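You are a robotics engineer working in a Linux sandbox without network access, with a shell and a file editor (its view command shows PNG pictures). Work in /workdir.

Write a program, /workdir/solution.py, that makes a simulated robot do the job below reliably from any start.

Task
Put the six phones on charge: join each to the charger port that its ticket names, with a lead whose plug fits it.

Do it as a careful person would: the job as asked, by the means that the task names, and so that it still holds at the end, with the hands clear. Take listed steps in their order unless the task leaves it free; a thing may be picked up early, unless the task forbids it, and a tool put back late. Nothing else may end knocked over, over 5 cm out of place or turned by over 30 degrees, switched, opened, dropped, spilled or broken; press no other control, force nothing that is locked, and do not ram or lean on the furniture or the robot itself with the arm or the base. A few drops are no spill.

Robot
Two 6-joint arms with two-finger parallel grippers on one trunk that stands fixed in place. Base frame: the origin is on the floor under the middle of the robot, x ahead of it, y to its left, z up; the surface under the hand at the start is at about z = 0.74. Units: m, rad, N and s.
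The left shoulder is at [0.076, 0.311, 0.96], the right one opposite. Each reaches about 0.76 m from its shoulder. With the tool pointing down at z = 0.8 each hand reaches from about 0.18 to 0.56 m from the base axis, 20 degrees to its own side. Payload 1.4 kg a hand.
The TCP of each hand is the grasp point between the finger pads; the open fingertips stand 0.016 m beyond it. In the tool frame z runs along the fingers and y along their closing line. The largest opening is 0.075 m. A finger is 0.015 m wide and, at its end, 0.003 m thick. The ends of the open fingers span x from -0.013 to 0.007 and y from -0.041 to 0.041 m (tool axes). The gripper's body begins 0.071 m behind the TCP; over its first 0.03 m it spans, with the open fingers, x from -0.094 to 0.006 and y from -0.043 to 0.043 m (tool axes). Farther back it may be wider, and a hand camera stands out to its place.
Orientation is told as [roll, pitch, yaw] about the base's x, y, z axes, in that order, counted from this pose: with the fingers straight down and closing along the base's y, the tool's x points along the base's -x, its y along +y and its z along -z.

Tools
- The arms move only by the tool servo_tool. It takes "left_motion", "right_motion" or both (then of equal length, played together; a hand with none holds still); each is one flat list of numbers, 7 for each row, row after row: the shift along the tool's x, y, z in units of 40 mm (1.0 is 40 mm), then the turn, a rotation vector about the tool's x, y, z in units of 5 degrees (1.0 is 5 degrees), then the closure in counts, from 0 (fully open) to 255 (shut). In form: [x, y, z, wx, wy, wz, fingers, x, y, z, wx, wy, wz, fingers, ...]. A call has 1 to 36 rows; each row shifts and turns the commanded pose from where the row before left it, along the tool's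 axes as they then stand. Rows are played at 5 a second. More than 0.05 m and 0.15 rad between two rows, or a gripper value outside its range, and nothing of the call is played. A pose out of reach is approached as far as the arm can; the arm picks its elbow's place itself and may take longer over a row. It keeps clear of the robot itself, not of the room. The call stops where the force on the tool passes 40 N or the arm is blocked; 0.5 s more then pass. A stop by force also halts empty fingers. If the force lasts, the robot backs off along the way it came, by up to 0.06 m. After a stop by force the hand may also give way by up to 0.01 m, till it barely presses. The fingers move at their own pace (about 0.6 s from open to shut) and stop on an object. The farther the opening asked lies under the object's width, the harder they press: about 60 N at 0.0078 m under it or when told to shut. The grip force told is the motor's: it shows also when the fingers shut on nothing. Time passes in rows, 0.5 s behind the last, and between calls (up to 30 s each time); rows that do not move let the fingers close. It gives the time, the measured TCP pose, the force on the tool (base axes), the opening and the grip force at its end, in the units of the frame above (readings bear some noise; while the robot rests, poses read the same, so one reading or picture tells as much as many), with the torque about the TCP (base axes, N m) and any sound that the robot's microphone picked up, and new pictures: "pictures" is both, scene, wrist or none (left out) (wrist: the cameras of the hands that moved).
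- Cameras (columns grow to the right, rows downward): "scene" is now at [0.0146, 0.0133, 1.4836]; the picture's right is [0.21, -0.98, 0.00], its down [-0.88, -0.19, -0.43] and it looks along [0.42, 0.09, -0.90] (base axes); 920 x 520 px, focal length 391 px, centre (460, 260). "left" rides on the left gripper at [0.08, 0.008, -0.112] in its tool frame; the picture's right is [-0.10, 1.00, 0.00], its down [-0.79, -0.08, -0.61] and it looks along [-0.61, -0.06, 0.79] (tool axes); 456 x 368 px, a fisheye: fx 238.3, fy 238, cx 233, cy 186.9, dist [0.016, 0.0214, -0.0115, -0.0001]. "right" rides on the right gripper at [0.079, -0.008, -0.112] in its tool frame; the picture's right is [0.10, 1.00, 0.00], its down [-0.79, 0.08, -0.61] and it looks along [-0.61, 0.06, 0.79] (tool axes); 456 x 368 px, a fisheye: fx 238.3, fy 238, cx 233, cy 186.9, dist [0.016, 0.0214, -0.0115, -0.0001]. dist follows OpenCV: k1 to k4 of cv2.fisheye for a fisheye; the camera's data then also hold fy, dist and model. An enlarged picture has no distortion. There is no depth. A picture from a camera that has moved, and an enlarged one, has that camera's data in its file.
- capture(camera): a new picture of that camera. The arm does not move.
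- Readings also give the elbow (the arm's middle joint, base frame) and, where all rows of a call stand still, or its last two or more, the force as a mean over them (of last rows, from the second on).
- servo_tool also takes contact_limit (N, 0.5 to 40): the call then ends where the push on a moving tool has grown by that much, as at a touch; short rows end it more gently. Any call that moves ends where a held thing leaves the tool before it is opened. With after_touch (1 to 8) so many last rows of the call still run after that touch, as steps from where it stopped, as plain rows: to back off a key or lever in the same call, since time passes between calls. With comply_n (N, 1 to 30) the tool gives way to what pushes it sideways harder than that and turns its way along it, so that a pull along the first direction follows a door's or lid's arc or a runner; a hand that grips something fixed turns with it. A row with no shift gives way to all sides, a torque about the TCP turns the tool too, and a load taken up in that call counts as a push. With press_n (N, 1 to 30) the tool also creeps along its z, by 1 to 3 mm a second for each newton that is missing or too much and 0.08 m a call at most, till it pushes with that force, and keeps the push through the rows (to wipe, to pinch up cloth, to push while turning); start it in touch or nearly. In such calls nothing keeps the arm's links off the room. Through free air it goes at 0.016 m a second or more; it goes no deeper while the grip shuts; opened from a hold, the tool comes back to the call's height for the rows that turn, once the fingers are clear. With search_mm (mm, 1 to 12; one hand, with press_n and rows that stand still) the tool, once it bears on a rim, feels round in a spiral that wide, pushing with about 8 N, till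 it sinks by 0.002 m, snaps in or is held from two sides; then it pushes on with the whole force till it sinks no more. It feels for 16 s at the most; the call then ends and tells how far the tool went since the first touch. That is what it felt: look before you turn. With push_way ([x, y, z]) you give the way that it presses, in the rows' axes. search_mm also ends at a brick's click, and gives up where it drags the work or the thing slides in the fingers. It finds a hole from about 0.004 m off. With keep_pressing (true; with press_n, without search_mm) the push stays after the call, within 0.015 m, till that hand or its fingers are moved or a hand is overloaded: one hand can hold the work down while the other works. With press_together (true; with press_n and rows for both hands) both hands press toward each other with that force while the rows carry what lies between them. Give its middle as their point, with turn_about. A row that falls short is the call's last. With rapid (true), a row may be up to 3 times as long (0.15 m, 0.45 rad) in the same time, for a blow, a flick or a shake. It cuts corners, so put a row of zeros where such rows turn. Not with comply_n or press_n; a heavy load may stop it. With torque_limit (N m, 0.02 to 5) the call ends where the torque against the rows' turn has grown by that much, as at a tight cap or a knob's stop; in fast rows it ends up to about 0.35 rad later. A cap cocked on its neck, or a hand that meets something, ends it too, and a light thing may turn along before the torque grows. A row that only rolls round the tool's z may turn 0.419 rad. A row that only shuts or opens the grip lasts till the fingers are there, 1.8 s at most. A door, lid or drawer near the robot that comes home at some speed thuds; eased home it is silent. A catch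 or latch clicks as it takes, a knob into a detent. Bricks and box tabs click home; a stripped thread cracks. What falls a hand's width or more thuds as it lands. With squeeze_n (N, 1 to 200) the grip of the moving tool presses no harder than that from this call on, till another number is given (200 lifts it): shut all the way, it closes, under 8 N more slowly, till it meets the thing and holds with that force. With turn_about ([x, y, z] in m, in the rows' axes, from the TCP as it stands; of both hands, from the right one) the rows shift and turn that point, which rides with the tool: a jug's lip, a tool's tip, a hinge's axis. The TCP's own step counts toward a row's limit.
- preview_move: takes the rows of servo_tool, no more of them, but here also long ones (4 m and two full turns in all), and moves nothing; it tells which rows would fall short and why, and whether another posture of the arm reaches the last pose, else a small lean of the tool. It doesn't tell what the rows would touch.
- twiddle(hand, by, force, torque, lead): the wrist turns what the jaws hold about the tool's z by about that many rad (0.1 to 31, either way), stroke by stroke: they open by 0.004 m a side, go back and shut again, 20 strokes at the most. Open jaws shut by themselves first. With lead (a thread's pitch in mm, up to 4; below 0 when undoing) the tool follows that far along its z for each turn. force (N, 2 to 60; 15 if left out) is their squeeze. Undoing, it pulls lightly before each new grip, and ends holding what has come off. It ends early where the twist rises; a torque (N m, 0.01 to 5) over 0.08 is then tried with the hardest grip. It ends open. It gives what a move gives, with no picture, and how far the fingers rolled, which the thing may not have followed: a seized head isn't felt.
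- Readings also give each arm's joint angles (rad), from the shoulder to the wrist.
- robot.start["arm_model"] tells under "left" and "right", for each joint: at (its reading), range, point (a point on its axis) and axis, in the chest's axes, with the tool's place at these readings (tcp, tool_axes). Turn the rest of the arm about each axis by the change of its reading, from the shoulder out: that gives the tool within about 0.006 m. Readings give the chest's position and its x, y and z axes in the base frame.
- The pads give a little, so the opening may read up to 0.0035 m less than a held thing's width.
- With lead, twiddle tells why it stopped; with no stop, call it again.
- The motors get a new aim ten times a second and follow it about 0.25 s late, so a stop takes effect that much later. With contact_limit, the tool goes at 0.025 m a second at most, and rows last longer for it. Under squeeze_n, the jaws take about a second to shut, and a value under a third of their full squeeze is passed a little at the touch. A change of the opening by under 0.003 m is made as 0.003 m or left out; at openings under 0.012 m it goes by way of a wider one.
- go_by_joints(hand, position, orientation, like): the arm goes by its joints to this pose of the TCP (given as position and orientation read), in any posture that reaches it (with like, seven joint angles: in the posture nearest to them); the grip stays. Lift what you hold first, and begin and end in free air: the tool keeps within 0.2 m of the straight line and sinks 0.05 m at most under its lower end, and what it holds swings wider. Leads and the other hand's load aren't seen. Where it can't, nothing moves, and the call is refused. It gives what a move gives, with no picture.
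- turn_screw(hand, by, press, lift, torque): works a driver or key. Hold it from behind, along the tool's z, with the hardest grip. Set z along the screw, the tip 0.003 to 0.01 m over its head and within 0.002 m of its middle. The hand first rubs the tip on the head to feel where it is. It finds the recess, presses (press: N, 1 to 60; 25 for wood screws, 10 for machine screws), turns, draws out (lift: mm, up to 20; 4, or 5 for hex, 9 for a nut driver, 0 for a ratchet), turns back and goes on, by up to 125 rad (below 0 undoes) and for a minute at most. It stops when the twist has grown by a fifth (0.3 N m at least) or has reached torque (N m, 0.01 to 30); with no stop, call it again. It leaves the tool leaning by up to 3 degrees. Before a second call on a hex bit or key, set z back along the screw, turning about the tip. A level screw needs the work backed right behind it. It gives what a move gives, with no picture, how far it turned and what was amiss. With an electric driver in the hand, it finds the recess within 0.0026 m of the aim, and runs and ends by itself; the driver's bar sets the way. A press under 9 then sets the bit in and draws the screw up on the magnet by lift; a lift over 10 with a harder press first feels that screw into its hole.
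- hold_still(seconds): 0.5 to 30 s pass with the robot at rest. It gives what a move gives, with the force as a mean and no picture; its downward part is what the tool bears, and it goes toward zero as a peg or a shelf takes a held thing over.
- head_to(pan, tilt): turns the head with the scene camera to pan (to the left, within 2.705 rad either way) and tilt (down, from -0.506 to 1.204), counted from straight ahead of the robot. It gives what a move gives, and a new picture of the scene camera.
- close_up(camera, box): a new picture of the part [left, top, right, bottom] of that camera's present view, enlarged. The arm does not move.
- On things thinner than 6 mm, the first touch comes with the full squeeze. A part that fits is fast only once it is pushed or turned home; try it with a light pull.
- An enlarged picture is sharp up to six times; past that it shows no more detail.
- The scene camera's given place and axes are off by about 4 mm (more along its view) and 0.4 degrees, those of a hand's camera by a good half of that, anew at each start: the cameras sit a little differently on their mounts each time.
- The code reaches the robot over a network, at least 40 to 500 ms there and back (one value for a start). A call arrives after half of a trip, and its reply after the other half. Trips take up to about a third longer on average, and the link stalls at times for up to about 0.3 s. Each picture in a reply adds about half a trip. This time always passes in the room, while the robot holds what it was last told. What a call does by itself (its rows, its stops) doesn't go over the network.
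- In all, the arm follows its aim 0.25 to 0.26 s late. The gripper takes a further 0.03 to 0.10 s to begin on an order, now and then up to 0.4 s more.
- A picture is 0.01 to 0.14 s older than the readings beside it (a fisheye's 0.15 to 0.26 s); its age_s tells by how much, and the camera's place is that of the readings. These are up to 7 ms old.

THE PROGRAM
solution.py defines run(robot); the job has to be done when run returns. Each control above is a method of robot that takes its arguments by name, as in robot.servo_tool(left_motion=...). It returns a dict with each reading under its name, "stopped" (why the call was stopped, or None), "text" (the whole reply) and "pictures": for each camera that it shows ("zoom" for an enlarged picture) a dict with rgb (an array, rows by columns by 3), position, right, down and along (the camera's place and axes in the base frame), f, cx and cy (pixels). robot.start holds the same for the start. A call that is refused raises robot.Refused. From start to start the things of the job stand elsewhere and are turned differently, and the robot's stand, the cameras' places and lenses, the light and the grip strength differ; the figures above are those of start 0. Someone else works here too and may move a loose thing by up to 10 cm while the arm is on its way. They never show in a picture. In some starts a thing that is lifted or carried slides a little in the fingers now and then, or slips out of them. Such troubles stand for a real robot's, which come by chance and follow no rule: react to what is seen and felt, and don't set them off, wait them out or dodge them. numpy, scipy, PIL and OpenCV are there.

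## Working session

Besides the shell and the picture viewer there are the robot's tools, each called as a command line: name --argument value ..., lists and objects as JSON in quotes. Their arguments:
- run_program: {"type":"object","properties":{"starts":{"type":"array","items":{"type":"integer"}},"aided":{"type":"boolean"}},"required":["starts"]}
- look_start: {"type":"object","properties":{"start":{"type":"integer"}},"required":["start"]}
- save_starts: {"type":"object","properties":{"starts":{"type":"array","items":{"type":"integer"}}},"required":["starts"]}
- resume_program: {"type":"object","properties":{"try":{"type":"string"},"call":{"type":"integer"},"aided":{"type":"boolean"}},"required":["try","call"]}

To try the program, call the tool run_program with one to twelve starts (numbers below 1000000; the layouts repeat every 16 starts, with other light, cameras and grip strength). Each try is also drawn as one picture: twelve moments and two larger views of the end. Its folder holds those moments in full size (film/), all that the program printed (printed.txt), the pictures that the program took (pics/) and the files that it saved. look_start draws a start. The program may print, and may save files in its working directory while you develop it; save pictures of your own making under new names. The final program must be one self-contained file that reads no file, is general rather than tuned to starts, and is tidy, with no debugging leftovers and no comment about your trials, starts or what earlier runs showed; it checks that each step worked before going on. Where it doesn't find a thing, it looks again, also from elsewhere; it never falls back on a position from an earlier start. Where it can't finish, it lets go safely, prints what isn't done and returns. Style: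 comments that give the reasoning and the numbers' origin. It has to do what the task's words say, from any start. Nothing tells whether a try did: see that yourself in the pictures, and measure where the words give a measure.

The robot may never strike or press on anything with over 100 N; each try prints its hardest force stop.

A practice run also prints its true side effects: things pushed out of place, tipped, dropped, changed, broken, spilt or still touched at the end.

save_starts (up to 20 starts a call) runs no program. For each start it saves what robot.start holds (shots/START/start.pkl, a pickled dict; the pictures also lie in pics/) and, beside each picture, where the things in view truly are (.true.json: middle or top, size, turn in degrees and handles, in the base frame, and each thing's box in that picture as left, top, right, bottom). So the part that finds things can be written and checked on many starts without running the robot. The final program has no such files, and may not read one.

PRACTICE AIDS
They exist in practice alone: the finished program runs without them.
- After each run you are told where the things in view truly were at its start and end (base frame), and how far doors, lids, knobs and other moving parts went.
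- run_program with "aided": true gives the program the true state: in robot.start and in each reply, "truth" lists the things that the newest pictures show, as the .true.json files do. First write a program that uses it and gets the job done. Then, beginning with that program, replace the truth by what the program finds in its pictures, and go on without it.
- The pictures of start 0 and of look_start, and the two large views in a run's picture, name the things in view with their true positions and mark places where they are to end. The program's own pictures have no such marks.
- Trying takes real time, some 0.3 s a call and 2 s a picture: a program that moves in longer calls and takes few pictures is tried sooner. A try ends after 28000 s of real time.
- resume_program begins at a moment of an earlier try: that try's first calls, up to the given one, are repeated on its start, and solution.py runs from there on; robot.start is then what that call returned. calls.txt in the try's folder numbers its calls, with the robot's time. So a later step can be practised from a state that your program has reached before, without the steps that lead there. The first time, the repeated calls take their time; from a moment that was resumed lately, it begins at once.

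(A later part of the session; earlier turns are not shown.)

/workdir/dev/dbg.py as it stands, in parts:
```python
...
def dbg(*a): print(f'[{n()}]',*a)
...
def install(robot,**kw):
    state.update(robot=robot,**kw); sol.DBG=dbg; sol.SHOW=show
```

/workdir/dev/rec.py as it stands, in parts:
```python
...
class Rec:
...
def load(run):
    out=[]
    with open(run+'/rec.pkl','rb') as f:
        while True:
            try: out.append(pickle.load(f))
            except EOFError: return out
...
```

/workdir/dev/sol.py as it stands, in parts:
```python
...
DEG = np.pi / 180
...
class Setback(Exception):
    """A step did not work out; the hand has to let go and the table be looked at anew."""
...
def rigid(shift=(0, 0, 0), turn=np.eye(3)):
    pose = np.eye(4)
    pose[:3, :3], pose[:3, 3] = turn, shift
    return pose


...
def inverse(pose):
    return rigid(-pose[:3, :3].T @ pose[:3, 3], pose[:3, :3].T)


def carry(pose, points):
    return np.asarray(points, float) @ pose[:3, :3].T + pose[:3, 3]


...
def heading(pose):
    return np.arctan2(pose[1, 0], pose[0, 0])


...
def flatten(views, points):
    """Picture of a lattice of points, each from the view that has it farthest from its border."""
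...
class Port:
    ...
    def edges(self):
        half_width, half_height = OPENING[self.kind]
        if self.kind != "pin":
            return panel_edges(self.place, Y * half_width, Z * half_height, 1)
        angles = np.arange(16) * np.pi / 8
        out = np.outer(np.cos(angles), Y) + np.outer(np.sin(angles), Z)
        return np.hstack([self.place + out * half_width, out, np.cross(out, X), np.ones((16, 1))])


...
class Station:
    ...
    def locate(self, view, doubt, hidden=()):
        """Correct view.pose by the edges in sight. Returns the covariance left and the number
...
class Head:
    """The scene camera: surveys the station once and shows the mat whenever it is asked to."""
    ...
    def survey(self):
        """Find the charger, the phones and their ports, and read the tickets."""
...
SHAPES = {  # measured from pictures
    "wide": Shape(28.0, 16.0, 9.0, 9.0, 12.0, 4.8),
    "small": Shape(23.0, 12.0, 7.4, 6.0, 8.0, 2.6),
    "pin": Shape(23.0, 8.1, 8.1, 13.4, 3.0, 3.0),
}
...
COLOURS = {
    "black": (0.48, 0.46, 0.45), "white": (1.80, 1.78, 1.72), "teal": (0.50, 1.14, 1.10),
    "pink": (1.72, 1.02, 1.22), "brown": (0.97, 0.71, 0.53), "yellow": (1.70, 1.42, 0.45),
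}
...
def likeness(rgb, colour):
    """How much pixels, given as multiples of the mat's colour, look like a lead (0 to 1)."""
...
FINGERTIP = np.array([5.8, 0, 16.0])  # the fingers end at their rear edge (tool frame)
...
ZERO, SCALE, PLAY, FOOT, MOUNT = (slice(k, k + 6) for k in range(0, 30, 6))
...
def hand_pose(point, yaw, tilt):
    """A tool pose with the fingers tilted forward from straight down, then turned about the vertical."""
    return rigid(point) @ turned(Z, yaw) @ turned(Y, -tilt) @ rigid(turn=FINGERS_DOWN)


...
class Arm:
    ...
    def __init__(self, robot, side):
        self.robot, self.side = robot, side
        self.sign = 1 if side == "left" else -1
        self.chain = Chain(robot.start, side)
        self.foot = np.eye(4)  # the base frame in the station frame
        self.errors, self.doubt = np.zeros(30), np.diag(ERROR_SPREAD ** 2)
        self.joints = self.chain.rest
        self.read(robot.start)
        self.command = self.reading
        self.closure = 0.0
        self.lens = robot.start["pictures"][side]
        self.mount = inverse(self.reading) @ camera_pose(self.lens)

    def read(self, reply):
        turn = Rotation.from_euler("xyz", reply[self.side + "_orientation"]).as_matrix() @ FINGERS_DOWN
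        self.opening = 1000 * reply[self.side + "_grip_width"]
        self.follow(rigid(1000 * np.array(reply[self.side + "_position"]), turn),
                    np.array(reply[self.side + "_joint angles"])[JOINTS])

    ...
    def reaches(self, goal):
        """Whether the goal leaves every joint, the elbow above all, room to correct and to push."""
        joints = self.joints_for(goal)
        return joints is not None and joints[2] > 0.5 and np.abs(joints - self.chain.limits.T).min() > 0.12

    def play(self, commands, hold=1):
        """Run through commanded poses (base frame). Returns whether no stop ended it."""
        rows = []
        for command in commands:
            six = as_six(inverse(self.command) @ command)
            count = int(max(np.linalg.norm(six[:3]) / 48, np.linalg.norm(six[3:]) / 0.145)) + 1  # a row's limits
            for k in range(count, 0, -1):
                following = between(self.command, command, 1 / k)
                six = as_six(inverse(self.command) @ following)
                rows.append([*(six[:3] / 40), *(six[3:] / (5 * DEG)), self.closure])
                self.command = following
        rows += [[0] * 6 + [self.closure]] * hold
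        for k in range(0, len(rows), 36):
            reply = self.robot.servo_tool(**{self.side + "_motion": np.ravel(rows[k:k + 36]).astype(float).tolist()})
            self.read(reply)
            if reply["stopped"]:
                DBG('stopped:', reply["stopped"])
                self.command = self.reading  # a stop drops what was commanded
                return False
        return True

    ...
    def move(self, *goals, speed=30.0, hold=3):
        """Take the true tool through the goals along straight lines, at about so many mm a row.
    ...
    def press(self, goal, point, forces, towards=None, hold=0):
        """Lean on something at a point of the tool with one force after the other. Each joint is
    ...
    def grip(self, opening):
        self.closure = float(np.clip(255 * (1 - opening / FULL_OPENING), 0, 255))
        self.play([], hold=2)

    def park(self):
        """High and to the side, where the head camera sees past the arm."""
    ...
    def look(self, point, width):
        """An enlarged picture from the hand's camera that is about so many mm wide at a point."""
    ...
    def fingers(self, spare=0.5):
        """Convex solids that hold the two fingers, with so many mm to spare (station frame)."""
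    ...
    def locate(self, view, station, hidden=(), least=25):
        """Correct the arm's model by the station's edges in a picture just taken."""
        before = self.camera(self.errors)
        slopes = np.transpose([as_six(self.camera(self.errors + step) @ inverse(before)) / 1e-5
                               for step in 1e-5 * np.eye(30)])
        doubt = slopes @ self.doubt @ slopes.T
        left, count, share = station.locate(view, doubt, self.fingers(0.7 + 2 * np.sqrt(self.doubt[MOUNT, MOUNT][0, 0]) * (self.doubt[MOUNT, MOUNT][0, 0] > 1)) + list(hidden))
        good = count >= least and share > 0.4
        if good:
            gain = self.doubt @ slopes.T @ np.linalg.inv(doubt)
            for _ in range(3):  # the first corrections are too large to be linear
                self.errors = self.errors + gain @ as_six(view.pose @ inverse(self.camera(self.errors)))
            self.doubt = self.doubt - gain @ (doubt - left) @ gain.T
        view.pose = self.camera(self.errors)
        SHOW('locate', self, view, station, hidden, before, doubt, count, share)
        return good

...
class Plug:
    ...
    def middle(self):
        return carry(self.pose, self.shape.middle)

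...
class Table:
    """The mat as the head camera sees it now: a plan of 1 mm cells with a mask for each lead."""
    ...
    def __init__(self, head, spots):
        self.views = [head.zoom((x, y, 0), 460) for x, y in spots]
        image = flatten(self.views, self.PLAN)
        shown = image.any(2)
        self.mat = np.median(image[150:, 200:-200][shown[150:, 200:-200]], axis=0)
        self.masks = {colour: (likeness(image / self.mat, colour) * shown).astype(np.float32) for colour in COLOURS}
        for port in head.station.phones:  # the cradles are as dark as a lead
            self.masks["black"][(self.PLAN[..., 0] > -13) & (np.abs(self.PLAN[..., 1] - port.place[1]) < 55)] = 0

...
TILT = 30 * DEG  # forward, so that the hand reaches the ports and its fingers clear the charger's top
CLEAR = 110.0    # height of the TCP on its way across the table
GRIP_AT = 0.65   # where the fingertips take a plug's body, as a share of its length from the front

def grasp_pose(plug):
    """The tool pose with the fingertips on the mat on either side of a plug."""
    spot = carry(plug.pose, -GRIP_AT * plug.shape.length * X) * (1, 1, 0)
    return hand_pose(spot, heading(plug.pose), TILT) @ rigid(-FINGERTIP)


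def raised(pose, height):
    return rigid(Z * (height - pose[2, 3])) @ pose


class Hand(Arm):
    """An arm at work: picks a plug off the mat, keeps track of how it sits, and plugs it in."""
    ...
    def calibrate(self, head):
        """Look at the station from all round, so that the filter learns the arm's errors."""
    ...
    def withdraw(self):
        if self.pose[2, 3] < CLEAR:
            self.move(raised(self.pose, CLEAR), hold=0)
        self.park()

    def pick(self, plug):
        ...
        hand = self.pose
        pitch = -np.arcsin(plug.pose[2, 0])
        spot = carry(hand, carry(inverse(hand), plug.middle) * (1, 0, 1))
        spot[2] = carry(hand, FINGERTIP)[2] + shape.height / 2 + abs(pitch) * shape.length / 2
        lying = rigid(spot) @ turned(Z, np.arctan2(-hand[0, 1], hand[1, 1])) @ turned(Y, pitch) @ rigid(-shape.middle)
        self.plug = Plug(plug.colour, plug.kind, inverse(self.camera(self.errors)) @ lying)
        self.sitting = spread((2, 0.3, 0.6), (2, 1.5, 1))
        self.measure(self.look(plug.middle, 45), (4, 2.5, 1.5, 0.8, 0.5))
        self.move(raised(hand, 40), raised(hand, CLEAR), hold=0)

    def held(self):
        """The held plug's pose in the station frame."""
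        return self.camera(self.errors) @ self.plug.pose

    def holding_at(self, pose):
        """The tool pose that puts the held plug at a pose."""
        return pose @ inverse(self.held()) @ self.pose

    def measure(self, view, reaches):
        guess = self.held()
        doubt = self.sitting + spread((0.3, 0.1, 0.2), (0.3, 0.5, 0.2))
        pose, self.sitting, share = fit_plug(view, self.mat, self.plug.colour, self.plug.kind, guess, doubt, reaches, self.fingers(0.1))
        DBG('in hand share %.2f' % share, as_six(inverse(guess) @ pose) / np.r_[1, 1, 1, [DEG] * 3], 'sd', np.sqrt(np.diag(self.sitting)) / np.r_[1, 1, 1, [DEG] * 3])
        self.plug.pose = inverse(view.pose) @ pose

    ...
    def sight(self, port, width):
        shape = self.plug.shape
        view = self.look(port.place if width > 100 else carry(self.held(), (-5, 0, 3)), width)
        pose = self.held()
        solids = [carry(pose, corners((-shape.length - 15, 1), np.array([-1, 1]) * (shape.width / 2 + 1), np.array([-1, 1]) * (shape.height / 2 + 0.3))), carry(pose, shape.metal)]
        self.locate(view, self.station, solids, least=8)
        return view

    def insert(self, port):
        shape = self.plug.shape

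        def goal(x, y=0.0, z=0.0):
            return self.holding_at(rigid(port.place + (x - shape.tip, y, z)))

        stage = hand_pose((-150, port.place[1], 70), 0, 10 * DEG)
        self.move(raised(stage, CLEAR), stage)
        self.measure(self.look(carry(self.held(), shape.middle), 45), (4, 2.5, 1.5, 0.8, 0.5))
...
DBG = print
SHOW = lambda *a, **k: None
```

View /workdir/v/a.png

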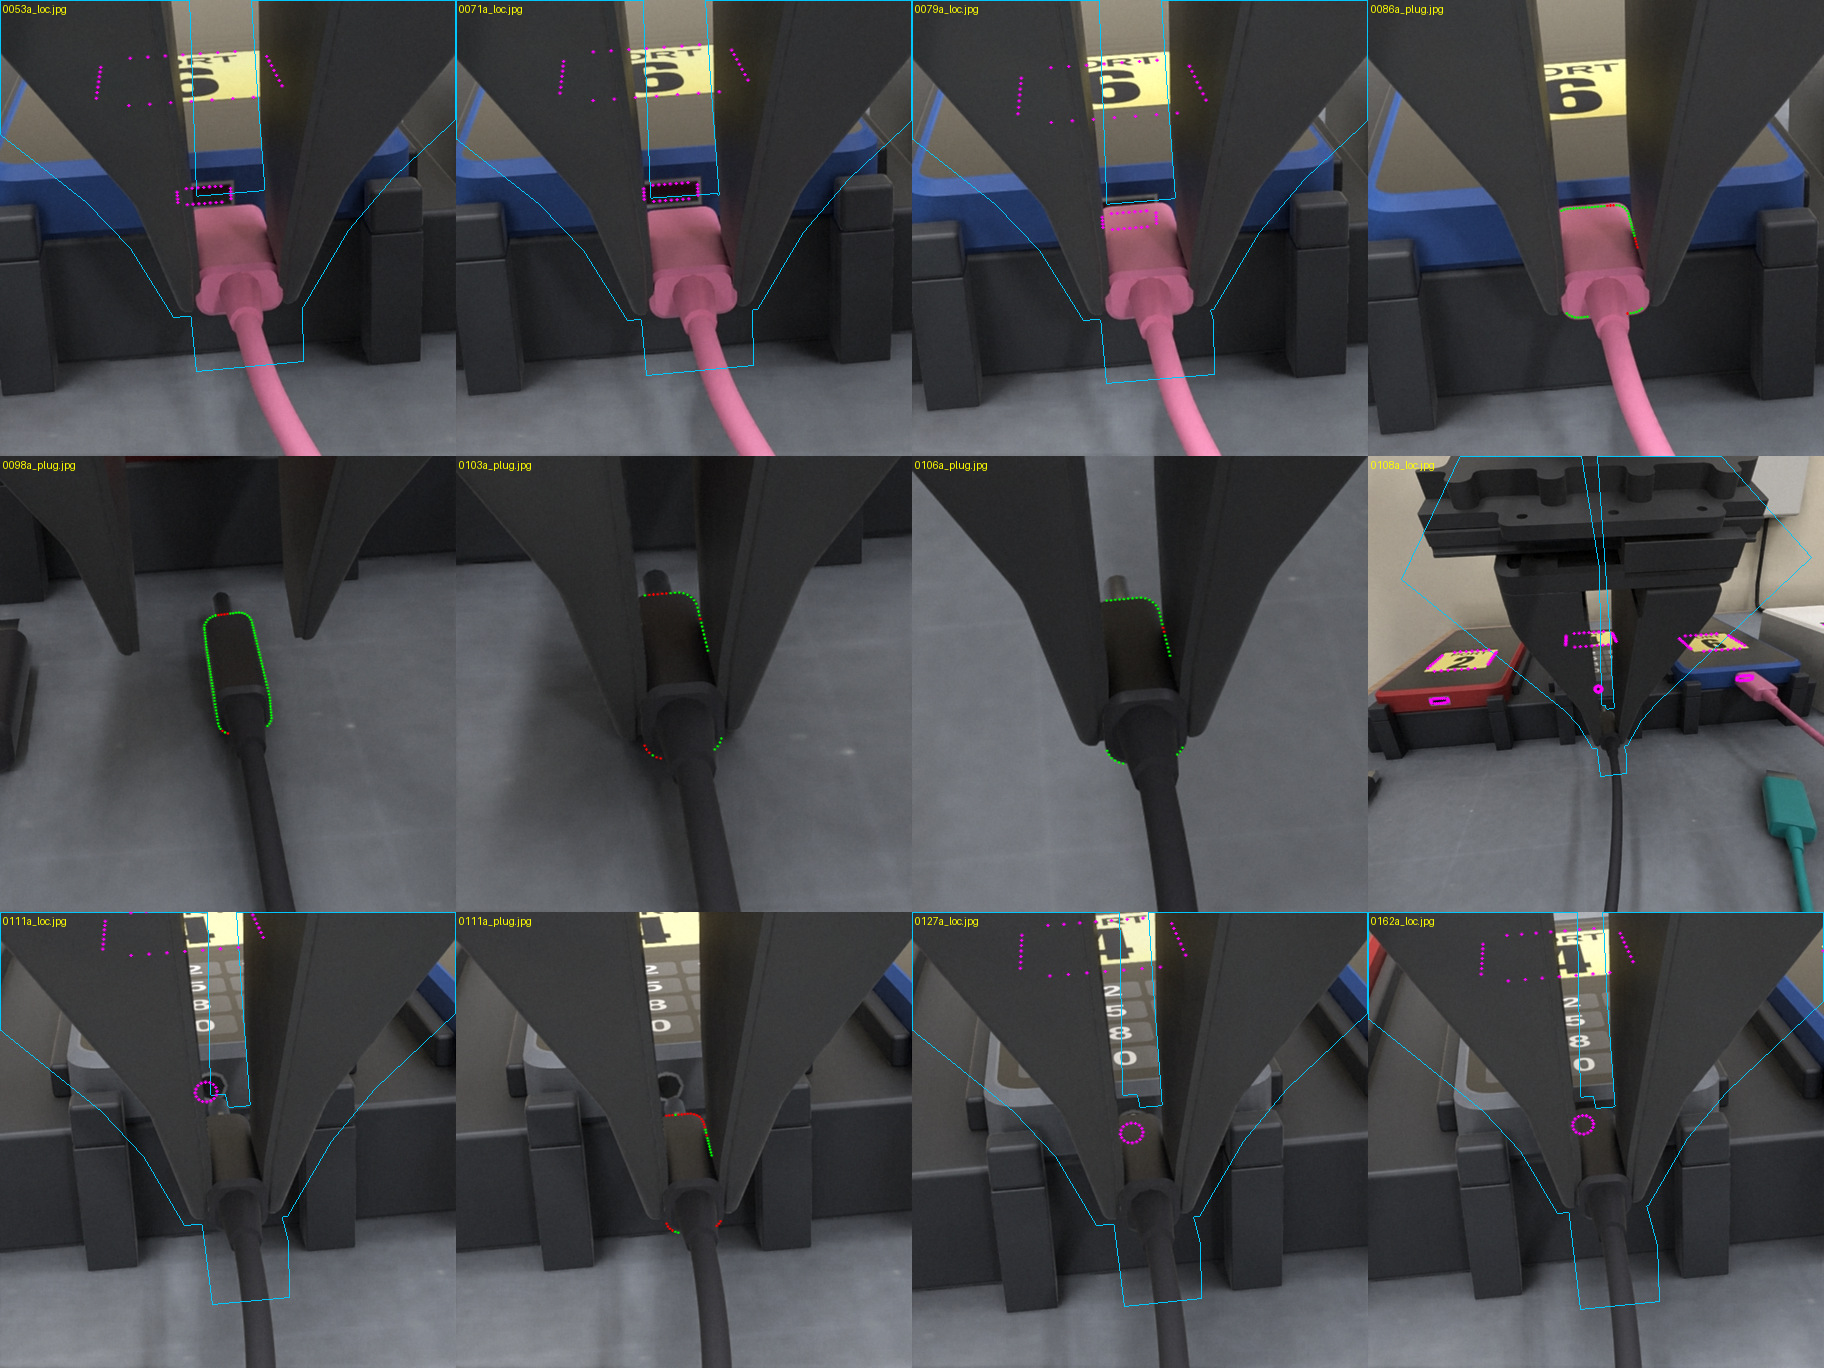

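```bash
cd /workdir && python3 - <<'EOF'
import sys; sys.path.insert(0,'dev')
from rec import *
log=load('runs/023_start3')
for i,(n,kw,r) in enumerate(log):
    if 'heard' in r: print(i,repr(r['heard']))
print(log[164][2]['stops so far'])
EOF
python3 - <<'EOF'
def sub(p,a,b):
    s=open(p).read(); assert a in s,(p,a); open(p,'w').write(s.replace(a,b))
import os; os.chdir('/workdir')
sub('src/b_station.py',"angles = np.arange(16) * np.pi / 8","angles = np.arange(32) * np.pi / 16")
sub('src/b_station.py',"np.ones((16, 1))","np.ones((32, 1))")
sub('src/e_arm.py','''            self.read(reply)
            if reply["stopped"]:''','''            self.read(reply)
            self.clicked |= "click" in str(reply.get("heard"))
            if reply["stopped"]:''')
sub('src/e_arm.py','''        self.closure = 0.0
''','''        self.closure = 0.0
        self.clicked = False
''')
sub('src/e_arm.py',"self.fingers(0.7 + 2 * np.sqrt(self.doubt[MOUNT, MOUNT][0, 0]) * (self.doubt[MOUNT, MOUNT][0, 0] > 1)) + list(hidden)","self.fingers(0.5 if self.doubt[MOUNT, MOUNT][0, 0] < 1 else 4) + list(hidden)")
p='src/g_hand.py'; s=open(p).read()
a=s.index('    def insert(self')
s=s[:a]+'''    def at_port(self, port, x, y=0.0, z=0.0):
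        """The tool pose that holds the plug straight with its tip so far from a port's mouth."""
        return self.holding_at(rigid(port.place + (x - self.plug.shape.tip, y, z)))

    def lean(self, goal, forces, towards=None):
        point = carry(inverse(self.pose) @ self.held(), self.plug.shape.tip * X)
        return self.press(goal, point, forces, towards)

    def scrub(self, port, half_width, half_height):
        """Rub the tip up the face in a zigzag under a light push. It is tapered, so that it
        drops into the mouth where it passes within a millimetre, and then stays there."""
        sideways, upwards = {1: 0.8, -1: -0.8}, 0.0
        for count, z in enumerate(np.arange(-half_height, half_height + 0.1, 0.6)):
            side = (-1) ** count
            y, before = side * half_width, self.tip(port)
            force = np.array([RUB, sideways[side], upwards])
            if not self.lean(self.at_port(port, 0.5, y, z), [force] * 2, self.at_port(port, 0.5, y, z + 1.5)):
                return
            tip = self.tip(port)
            DBG('scrub %.1f %.1f' % (y, z), tip, force)
            # The side forces make up for the tip's friction and for what the joints' lag is off by.
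            sideways[side] = np.clip(sideways[side] + 0.15 * (y - tip[1]), -2.5, 2.5)
            upwards = np.clip(upwards + 0.15 * (z - tip[2]), -2.5, 2.5)
            if tip[0] > 4.5:
                return

    def push(self, port, force):
        """Push towards home and ease off again, all in one call: a pause under load counts as blocked."""
        depth = self.plug.shape.tip
        self.clicked = False
        forces = np.r_[np.linspace(RUB, force, 7), force, np.linspace(force, 1, 4)[1:]]
        self.lean(self.at_port(port, depth - 2), np.outer(forces, X))
        DBG('pushed', force, self.tip(port), self.clicked)
        return self.clicked

    def insert(self, port):
        shape = self.plug.shape
        for attempt in range(4):
            stage = hand_pose((-80, port.place[1], CARRY), 0, 5 * DEG)
            self.move(stage)
            self.measure(self.look(carry(self.held(), shape.middle), 45), (4, 2.5, 1.5, 0.8, 0.5))
            self.move(self.at_port(port, -35, 0, 15), self.at_port(port, -12, 0, 0))
            self.sight(port, 230)
            self.move(self.at_port(port, -4, 1.5 * self.sign, -2.5), speed=6)
            self.measure(self.sight(port, 70), (1.5, 0.8, 0.5))
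            DBG('before', self.tip(port))
            self.move(self.at_port(port, -1, 0, -3), hold=0)
            self.scrub(port, 2.5 + 0.5 * attempt, 2.4 + 0.3 * attempt)
            self.sight(port, 70)
            home = self.push(port, 21 + attempt)
            if not home and self.tip(port)[0] > 4:
                home = self.push(port, 26)
            DBG('RESULT', self.plug, attempt, self.tip(port), home)
            if home:
                break
            self.sight(port, 70)
            self.move(self.at_port(port, -15), speed=8, hold=0)
        else:
            raise Setback(f"the {self.plug} does not go into {port.name}")
        self.let_go()
        self.look(port.place, 90)

    def let_go(self):
        """Open no wider than needed, as the cradles' posts stand close by, and rise off the plug."""
        self.press(self.pose, FINGERTIP, [0 * X])
        self.grip(self.opening + 6)
        self.plug = None
        self.move(rigid((-5, 0, 30)) @ self.pose, speed=10, hold=0)
'''
s=s.replace("GRIP_AT =","CARRY = 70.0     # and with a plug, so as to lift little of the lead\nRUB = 3.5\nGRIP_AT =")
s=s.replace("self.move(raised(hand, 40), raised(hand, CLEAR), hold=0)","self.move(raised(hand, CARRY), speed=20, hold=0)")
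s=s.replace("self.locate(view, self.station, solids, least=8)","self.locate(view, self.station, solids, least=7)")
open(p,'w').write(s)
EOF
cat > src/h_job.py <<'EOF'


# ---------------------------------------------------------------- the job

NEAR_SPOTS = [(-125, 215), (-125, -215)]


class Job:
    def __init__(self, robot):
        self.head = Head(robot)
        self.hands = [Hand(robot, side) for side in ("left", "right")]
        self.filled = {}   # port: the colour of the lead in it
        self.failures = {}

    def open_moves(self, table):
        """Each loose plug with the port that it belongs in."""
        moves, fresh = [], []
        for colour in COLOURS:
            job = next((job for job in self.head.jobs if colour in map(self.filled.get, job)), None)
            if job is None:
                plugs = {plug.kind: plug for plug in table.plugs(colour, SHAPES)}
                if plugs.keys() - {"wide"}:
                    fresh.append(plugs)
            else:
                moves += [(plug, port) for port in job if port not in self.filled
                          for plug in table.plugs(colour, [port.kind])]
        free = [job for job in self.head.jobs if not self.filled.keys() & set(job)]
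        if fresh and free:
            cost = np.array([[(plugs[phone.kind].middle[1] - phone.place[1]) ** 2 if phone.kind in plugs else 1e9
                              for phone, _ in free] for plugs in fresh])
            for i, j in zip(*linear_sum_assignment(cost)):
                if cost[i, j] < 1e9:
                    moves += [(fresh[i][port.kind], port) for port in free[j] if port.kind in fresh[i]]
        return moves

    def choose(self, moves):
        def cost(move):
            plug, port = move
            covered = sum(other is not plug and other.middle[0] > -140 and abs(other.middle[1] - port.place[1]) < 45
                          for other, _ in moves)
            early = plug.kind == "wide" and plug.colour not in self.filled.values()
            return covered + 1.5 * early + 2 * self.failures.get(port, 0) - plug.middle[0] / 300
        return min(moves, key=cost)

    def work(self):
        for hand in self.hands:
            hand.park()
        self.head.survey()
        for hand in self.hands:
            hand.calibrate(self.head)
            hand.withdraw()
        for _ in range(18):
            table = Table(self.head, NEAR_SPOTS)
            SHOW('image', 'plan', flatten(table.views, table.PLAN)[::-1, ::-1][:330, 100:-100])
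            moves = self.open_moves(table)
            if not moves:
                break
            plug, port = self.choose(moves)
            hands = sorted(self.hands, key=lambda hand: -hand.sign * (plug.middle[1] + port.place[1]))
            hands = [hand for hand in hands if hand.reaches(grasp_pose(plug)) and hand.reaches(hand_pose(port.place + (-18, 0, 12), 0, TILT))]
            DBG('MOVE', plug, plug.middle.round(), round(heading(plug.pose) / DEG), port.name, [hand.side for hand in hands])
            try:
                if not hands:
                    raise Setback("no hand reaches")
                hand = hands[0]
                hand.pick(plug)
                hand.insert(port)
                self.filled[port] = plug.colour
            except Setback as setback:
                DBG('SETBACK', setback)
                self.failures[port] = self.failures.get(port, 0) + 1
                if hand.plug:
                    hand.let_go()
            hand.withdraw()
        DBG('DONE', len(self.filled))


def run(robot):
    Job(robot).work()
EOF
python3 - <<'EOF'
def sub(p,a,b):
    s=open(p).read(); assert a in s,(p,a); open(p,'w').write(s.replace(a,b))
import os; os.chdir('/workdir')
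sub('src/f_table.py','''        self.masks = {colour: (likeness(image / self.mat, colour) * shown)''','''        # The table's wooden edge has the colour of a lead: keep to the hull of the mat's largest patch.
        plain = cv2.morphologyEx((np.abs(image / self.mat - 1).max(2) < 0.2).astype(np.uint8), cv2.MORPH_OPEN, np.ones((3, 3)))
        labels, _ = ndimage.label(cv2.morphologyEx(plain, cv2.MORPH_CLOSE, np.ones((7, 7))))
        patch = (labels == np.bincount(labels.ravel())[1:].argmax() + 1).astype(np.uint8)
        self.ground = cv2.fillConvexPoly(patch, cv2.convexHull(cv2.findNonZero(patch)), 1)
        self.masks = {colour: (likeness(image / self.mat, colour) * shown * self.ground)''')
EOF
cat > solution.py <<'EOF'
import sys,time; sys.path.insert(0,'/workdir/dev')
import sol
from rec import Rec
import dbg
def run(robot):
    robot=Rec(robot); dbg.install(robot); t0=time.time()
    sol.run(robot)
    print('T',time.time()-t0,'\n'*30)
EOF
python3 dev/build.py
```

```text
84 'snap'
149 'snap'
2, the hardest at 40 N
```

run_program --starts '[3]'

```text
start 3: the program ran to its end; ended at 1458 s after 1041 calls; force stops 0; side effects: none; picture: runs/024_start3/film.png
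truly, at the start (base frame, m): white lead middle [0.354, 0.02, 0.744]; white wide plug middle [0.498, -0.008, 0.744], turned -109.0 degrees; white small plug middle [0.477, -0.046, 0.744], turned -106.0 degrees; black lead middle [0.358, 0.369, 0.742]; black wide plug middle [0.498, 0.394, 0.744], turned -88.0 degrees; black pin plug middle [0.504, 0.352, 0.744], turned -88.0 degrees; yellow lead middle [0.301, -0.305, 0.742]; yellow wide plug middle [0.407, -0.209, 0.744], turned -56.0 degrees; yellow small plug middle [0.431, -0.244, 0.744], turned -56.0 degrees; teal lead middle [0.331, 0.234, 0.742]; teal wide plug middle [0.469, 0.198, 0.744], turned -113.0 degrees; teal small plug middle [0.453, 0.159, 0.744], turned -113.0 degrees; pink lead middle [0.296, 0.034, 0.743]; pink wide plug middle [0.428, 0.087, 0.744], turned -77.0 degrees; pink small plug middle [0.44, 0.049, 0.744], turned -76.0 degrees; brown lead middle [0.261, -0.032, 0.742]
truly, at the end (base frame, m): white lead middle [0.456, 0.02, 0.749]; white wide plug middle [0.532, 0.027, 0.744], turned 180.0 degrees; white small plug middle [0.532, -0.146, 0.772], turned -91.0 degrees; black lead middle [0.477, 0.307, 0.772]; black wide plug middle [0.506, 0.434, 0.744], turned -39.0 degrees; black pin plug middle [0.524, 0.273, 0.781], turned -91.0 degrees; yellow lead middle [0.391, -0.144, 0.752]; yellow wide plug middle [0.503, -0.01, 0.748], turned -52.0 degrees; yellow small plug middle [0.531, -0.229, 0.775], turned -91.0 degrees; teal lead middle [0.365, 0.184, 0.742]; teal wide plug middle [0.466, 0.198, 0.744], turned -121.0 degrees; teal small plug middle [0.526, 0.182, 0.748], turned -95.0 degrees; pink lead middle [0.471, 0.137, 0.749]; pink wide plug middle [0.53, -0.064, 0.772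], turned -94.0 degrees; pink small plug middle [0.503, 0.351, 0.745], turned -88.0 degrees; brown lead middle [0.391, 0.07, 0.743]
  -0.29]
[1001] scrub 3.5 -1.8 [ 2.28  1.27 -0.26] [ 3.5   1.1  -0.63]
[1002] scrub -3.5 -1.2 [ 2.23 -3.68 -0.03] [ 3.5  -0.76 -0.86]
[1003] scrub 3.5 -0.6 [ 2.17  2.   -0.05] [ 3.5   1.43 -1.03]
[1004] scrub -3.5 0.0 [ 2.3  -4.05 -0.15] [ 3.5  -0.73 -1.11]
[1005] scrub 3.5 0.6 [2.16 1.67 0.67] [ 3.5   1.66 -1.09]
[1006] scrub -3.5 1.2 [ 1.99 -3.75  0.22] [ 3.5  -0.65 -1.1 ]
[1007] scrub 3.5 1.8 [2.03 2.93 1.51] [ 3.5   1.93 -0.96]
[1008] scrub -3.5 2.4 [ 2.16 -2.87  1.26] [ 3.5  -0.61 -0.91]
[1009] scrub 3.5 3.0 [2.11 3.7  2.  ] [ 3.5   2.02 -0.74]
[1010] locate left at [-26. 343.  44.] n 0 share 0.00 d [ 0.  0. -0.] [0. 0. 0.] sig [1.12 1.07 1.08]
[1011] pushed 23 [ 2.29 -1.92 -1.16] False
[1011] RESULT pink small plug 2 [ 2.29 -1.92 -1.16] False
[1012] locate left at [-29. 338.  38.] n 7 share 0.50 d [-3.05 -0.29 -3.06] [-0.08  0.65  0.02] sig [1.14 1.06 1.07]
[1015] in hand share 0.37 [-0.03 -0.03  0.06  0.01 -0.32 -0.05] sd [1.17 0.17 0.56 1.63 1.06 0.52]
[1017] locate left at [-41. 337.  42.] n 16 share 0.24 d [-0.  0. -0.] [0. 0. 0.] sig [1.13 1.04 1.05]
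[1019] locate left at [-35. 339.  39.] n 18 share 0.72 d [ 0.01 -0.68 -0.08] [-0.06  0.   -0.09] sig [1.14 1.05 1.06]
[1019] in hand share 0.42 [ 0.01 -0.04  0.13  0.03 -0.32 -0.04] sd [1.18 0.17 0.57 1.63 1.09 0.54]
[1019] before [-6.97 -0.54 -3.09]
[1021] scrub 4.0 -3.3 [ 1.43  1.62 -0.9 ] [3.5 0.8 0. ]
[1022] scrub -4.0 -2.7 [ 2.26 -3.8  -0.26] [ 3.5  -0.8  -0.36]
[1023] scrub 4.0 -2.1 [ 1.9   1.33 -1.1 ] [ 3.5   1.16 -0.73]
[1024] scrub -4.0 -1.5 [ 2.54 -3.33 -0.04] [ 3.5  -0.83 -0.87]
[1025] scrub 4.0 -0.9 [ 1.9   2.29 -0.18] [ 3.5   1.56 -1.09]
[1026] scrub -4.0 -0.3 [ 2.34 -3.56  0.21] [ 3.5  -0.93 -1.2 ]
[1027] scrub 4.0 0.3 [2.19 2.7  0.53] [ 3.5   1.81 -1.28]
[1028] scrub -4.0 0.9 [ 2.23 -3.81  0.1 ] [ 3.5  -1.   -1.31]
[1029] scrub 4.0 1.5 [2.31 6.22 1.67] [ 3.5   2.01 -1.19]
[1030] scrub -4.0 2.1 [ 2.2  -7.69  1.11] [ 3.5  -1.03 -1.22]
[1031] scrub 4.0 2.7 [2.06 2.19 1.82] [ 3.5   1.68 -1.07]
[1032] scrub -4.0 3.3 [ 2.32 -4.01  1.47] [ 3.5  -0.47 -0.94]
[1033] locate left at [-26. 336.  43.] n 0 share 0.00 d [0. 0. 0.] [0. 0. 0.] sig [1.12 1.06 1.08]
[1034] pushed 24 [ 1.45 -0.74 -0.53] False
[1034] RESULT pink small plug 3 [ 1.45 -0.74 -0.53] False
[1035] locate left at [-27. 339.  41.] n 0 share 0.00 d [ 0.  0. -0.] [0. 0. 0.] sig [1.13 1.06 1.08]
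[1036] SETBACK the pink small plug does not go into phone 1 from the left
[1041] DONE 0
T 1359.4205615520477
```

```bash
cd /workdir; ls; ls src dev runs; wc -l src/*.py; cat solution.py; cat src/a_geom.py
```

```text
dev
pics
runs
shots
solution.py
src
start0
v
dev:
__pycache__
ba.pkl
ba.py
ba0.py
ba2.py
ba3.pkl
ba3.py
build.py
cmd_left.pkl
cmd_left_a.pkl
cmd_left_b.pkl
cmd_right.pkl
cmd_right_a.pkl
cmd_right_b.pkl
dbg.py
exp.py
geo.py
kfit.py
kfit2.py
mont.py
plot.py
rec.py
replay.py
sol.py
t1.py
t10.py
t11.py
t2.py
t3.py
t4.py
t5.py
t6.py
t7.py
t8.py
t9.py
xs.pkl

runs:
002_start0
003_start0
004_start0
004_start1
005_start2
006_start0
007_start0
008_start0
009_start0
010_start0
011_start0
011_start21
011_start3
012_start1
012_start12
012_start2
012_start6
012_start7
013_start1
013_start6
014_start3
014_start6
015_start3
016_start3
017_start3
017_start40
018_start3
019_start3
019_start40
020_start40
021_start3
022_start3
023_start3
024_start3

src:
a_geom.py
b_station.py
c_scene.py
d_plugs.py
e_arm.py
f_table.py
g_hand.py
h_job.py
  173 src/a_geom.py
  123 src/b_station.py
  124 src/c_scene.py
  136 src/d_plugs.py
  272 src/e_arm.py
   57 src/f_table.py
  183 src/g_hand.py
   79 src/h_job.py
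 1147 total
import sys,time; sys.path.insert(0,'/workdir/dev')
import sol
from rec import Rec
import dbg
def run(robot):
    robot=Rec(robot); dbg.install(robot); t0=time.time()
    sol.run(robot)
    print('T',time.time()-t0,'\n'*30)
"""Put six phones on charge.

HEADER
"""
import cv2
import numpy as np
from scipy import ndimage
from scipy.linalg import block_diag
from scipy.optimize import linear_sum_assignment
from scipy.spatial.transform import Rotation

DEG = np.pi / 180
X, Y, Z = np.eye(3)


class Setback(Exception):
    """A step did not work out; the hand has to let go and the table be looked at anew."""


# ---------------------------------------------------------------- geometry

def rigid(shift=(0, 0, 0), turn=np.eye(3)):
    pose = np.eye(4)
    pose[:3, :3], pose[:3, 3] = turn, shift
    return pose


def turned(axis, angle):
    return rigid(turn=Rotation.from_rotvec(np.multiply(axis, angle)).as_matrix())


def motion(six):
    """The pose that a shift and a rotation vector stand for."""
    return rigid(six[:3], Rotation.from_rotvec(six[3:]).as_matrix())


def as_six(pose):
    return np.r_[pose[:3, 3], Rotation.from_matrix(pose[:3, :3]).as_rotvec()]


def inverse(pose):
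    return rigid(-pose[:3, :3].T @ pose[:3, 3], pose[:3, :3].T)


def carry(pose, points):
    return np.asarray(points, float) @ pose[:3, :3].T + pose[:3, 3]


def between(start, end, part):
    """The pose so far along the straight way from start to end."""
    return start @ motion(as_six(inverse(start) @ end) * part)


def heading(pose):
    return np.arctan2(pose[1, 0], pose[0, 0])


def spread(mm, degrees):
    """Covariance of a pose from the standard deviations of its shifts and turns."""
    return np.diag(np.r_[np.ones(3) * mm, np.ones(3) * degrees * DEG] ** 2)


def corners(xs, ys, zs):
    return np.array([(x, y, z) for x in xs for y in ys for z in zs], float)


# ---------------------------------------------------------------- pictures

class View:
    """A pinhole picture. `told` is the camera's pose as the robot gives it, `pose` the best
    guess of it in the station frame; its axes are the picture's right, down and along."""

    def __init__(self, picture, correction=np.eye(4)):
        self.rgb = picture["rgb"].astype(np.float32)
        self.f = picture["f"]
        self.centre = np.array([picture["cx"], picture["cy"]]) - 0.5
        self.size = np.array(self.rgb.shape[1::-1])
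        self.told = camera_pose(picture)
        self.pose = correction @ self.told

    def pixels(self, seen):
        """Pixels of points given in the camera's frame."""
        return self.centre + self.f * seen[..., :2] / np.maximum(seen[..., 2:], 1.0)

    def project(self, points):
        return self.pixels(carry(inverse(self.pose), points))

    def inside(self, pixels, margin=0):
        return np.all((pixels >= margin) & (pixels <= self.size - 1 - margin), axis=-1)

    def cover(self, solids):
        """Mask of what convex solids hide; each is given by its corners in the station frame."""
        mask = np.zeros(self.rgb.shape[:2], np.uint8)
        for solid in solids:
            cv2.fillConvexPoly(mask, cv2.convexHull(self.project(solid).round().astype(np.int32)), 1)
        return mask


def camera_pose(picture):
    axes = np.column_stack([picture["right"], picture["down"], picture["along"]])
    return rigid(1000 * np.asarray(picture["position"]), Rotation.from_matrix(axes).as_matrix())


def sample(image, pixels):
    pixels = pixels.astype(np.float32)
    return cv2.remap(image, pixels[..., 0], pixels[..., 1], cv2.INTER_LINEAR, borderMode=cv2.BORDER_REPLICATE)


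def lattice(xs, ys, zs):
    """Points of a plane, one of the three being a single number; rows and columns as given."""
    return np.stack(np.meshgrid(xs, ys, zs, indexing="ij"), -1).squeeze()


def flatten(views, points):
    """Picture of a lattice of points, each from the view that has it farthest from its border."""
    image = np.zeros(points.shape[:2] + (3,), np.float32)
    best = np.zeros(points.shape[:2])
    for view in views:
        pixels = view.project(points)
        room = np.minimum(pixels, view.size - 1 - pixels).min(-1)
        image[room > best] = sample(view.rgb, pixels)[room > best]
        best = np.maximum(best, room)
    return image


def profiles(image, pixels, normals, reach):
    """The image along each normal, in steps of a pixel, averaged a little along the edge."""
    line = pixels[:, None] + normals[:, None] * np.arange(-reach, reach + 1)[:, None]
    side = normals[:, None, ::-1] * (1, -1)
    return np.mean([sample(image, line + side * k) for k in (-1.5, 0, 1.5)], axis=0)


def steepest(slope, fit_to_be_edge, reach):
    """Offset of the steepest allowed place within reach of each profile's middle; nan for none."""
    offsets = np.arange(slope.shape[1]) - slope.shape[1] // 2
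    before, after = np.roll(slope, 1, 1), np.roll(slope, -1, 1)
    peak = (slope >= before) & (slope > after) & fit_to_be_edge & (np.abs(offsets) <= reach)
    worth = np.where(peak, slope / (1 + (offsets / reach) ** 2), 0)
    at = np.arange(len(slope)), worth.argmax(1)
    vertex = (before[at] - after[at]) / np.minimum(2 * (before[at] + after[at] - 2 * slope[at]), -1e-6)
    return np.where(worth[at] > 0, offsets[at[1]] + vertex, np.nan)


def fit_pose(view, guess, doubt, outline, find, reaches, noise, change=np.zeros(6)):
    """Fit a thing's edges to a picture, by robust least squares with the guess as a prior.

    guess: the thing's pose in the camera's frame; doubt: its covariance, in the thing's frame.
    outline(pose) gives points on edges (thing's frame), their normals in the picture and tags;
    find(pixels, normals, tags, reach) how far along its normal each edge is seen.
    reaches: how far to look in each round (mm); noise: the error of one such sighting (mm).
    Returns the correction of the guess, its covariance, the points and which of them agree.
    """
    # A seventh unknown is how far blur and glare push all edges outwards.
    prior, change = np.linalg.inv(block_diag(doubt, 0.08 ** 2)), np.r_[change, 0]
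    for reach in reaches:
        pose = guess @ motion(change[:6])
        points, normals, tags = outline(pose)
        if len(points) == 0:
            return change[:6], doubt, points, np.zeros(0, bool)
        seen = carry(pose, points)
        scale = view.f / seen[:, 2]
        offsets = find(view.pixels(seen), normals, tags, max(2, round(reach * np.median(scale))))
        found = np.isfinite(offsets)
        across = np.c_[normals, -np.sum(normals * seen[:, :2], 1) / seen[:, 2]] @ pose[:3, :3]
        slopes = np.c_[across, np.cross(points, across), np.ones(len(points))]
        wanted = np.nan_to_num(offsets) / scale + slopes[:, :6] @ change[:6]
        fine = max(0.15, 0.5 / np.median(scale))  # neither model nor picture is better than this
        for width in np.maximum(fine, reach * np.array([1, 0.5, 0.3, 0.2, 0.2])):
            weights = found / (1 + ((wanted - slopes @ change) / width) ** 2) / noise ** 2
            known = prior + slopes.T @ (slopes * weights[:, None])
            change = np.linalg.solve(known, slopes.T @ (weights * wanted))
    agree = found & (np.abs(wanted - slopes @ change) < 2.5 * fine)
    return change[:6], np.linalg.inv(known)[:6, :6], points, agree
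```

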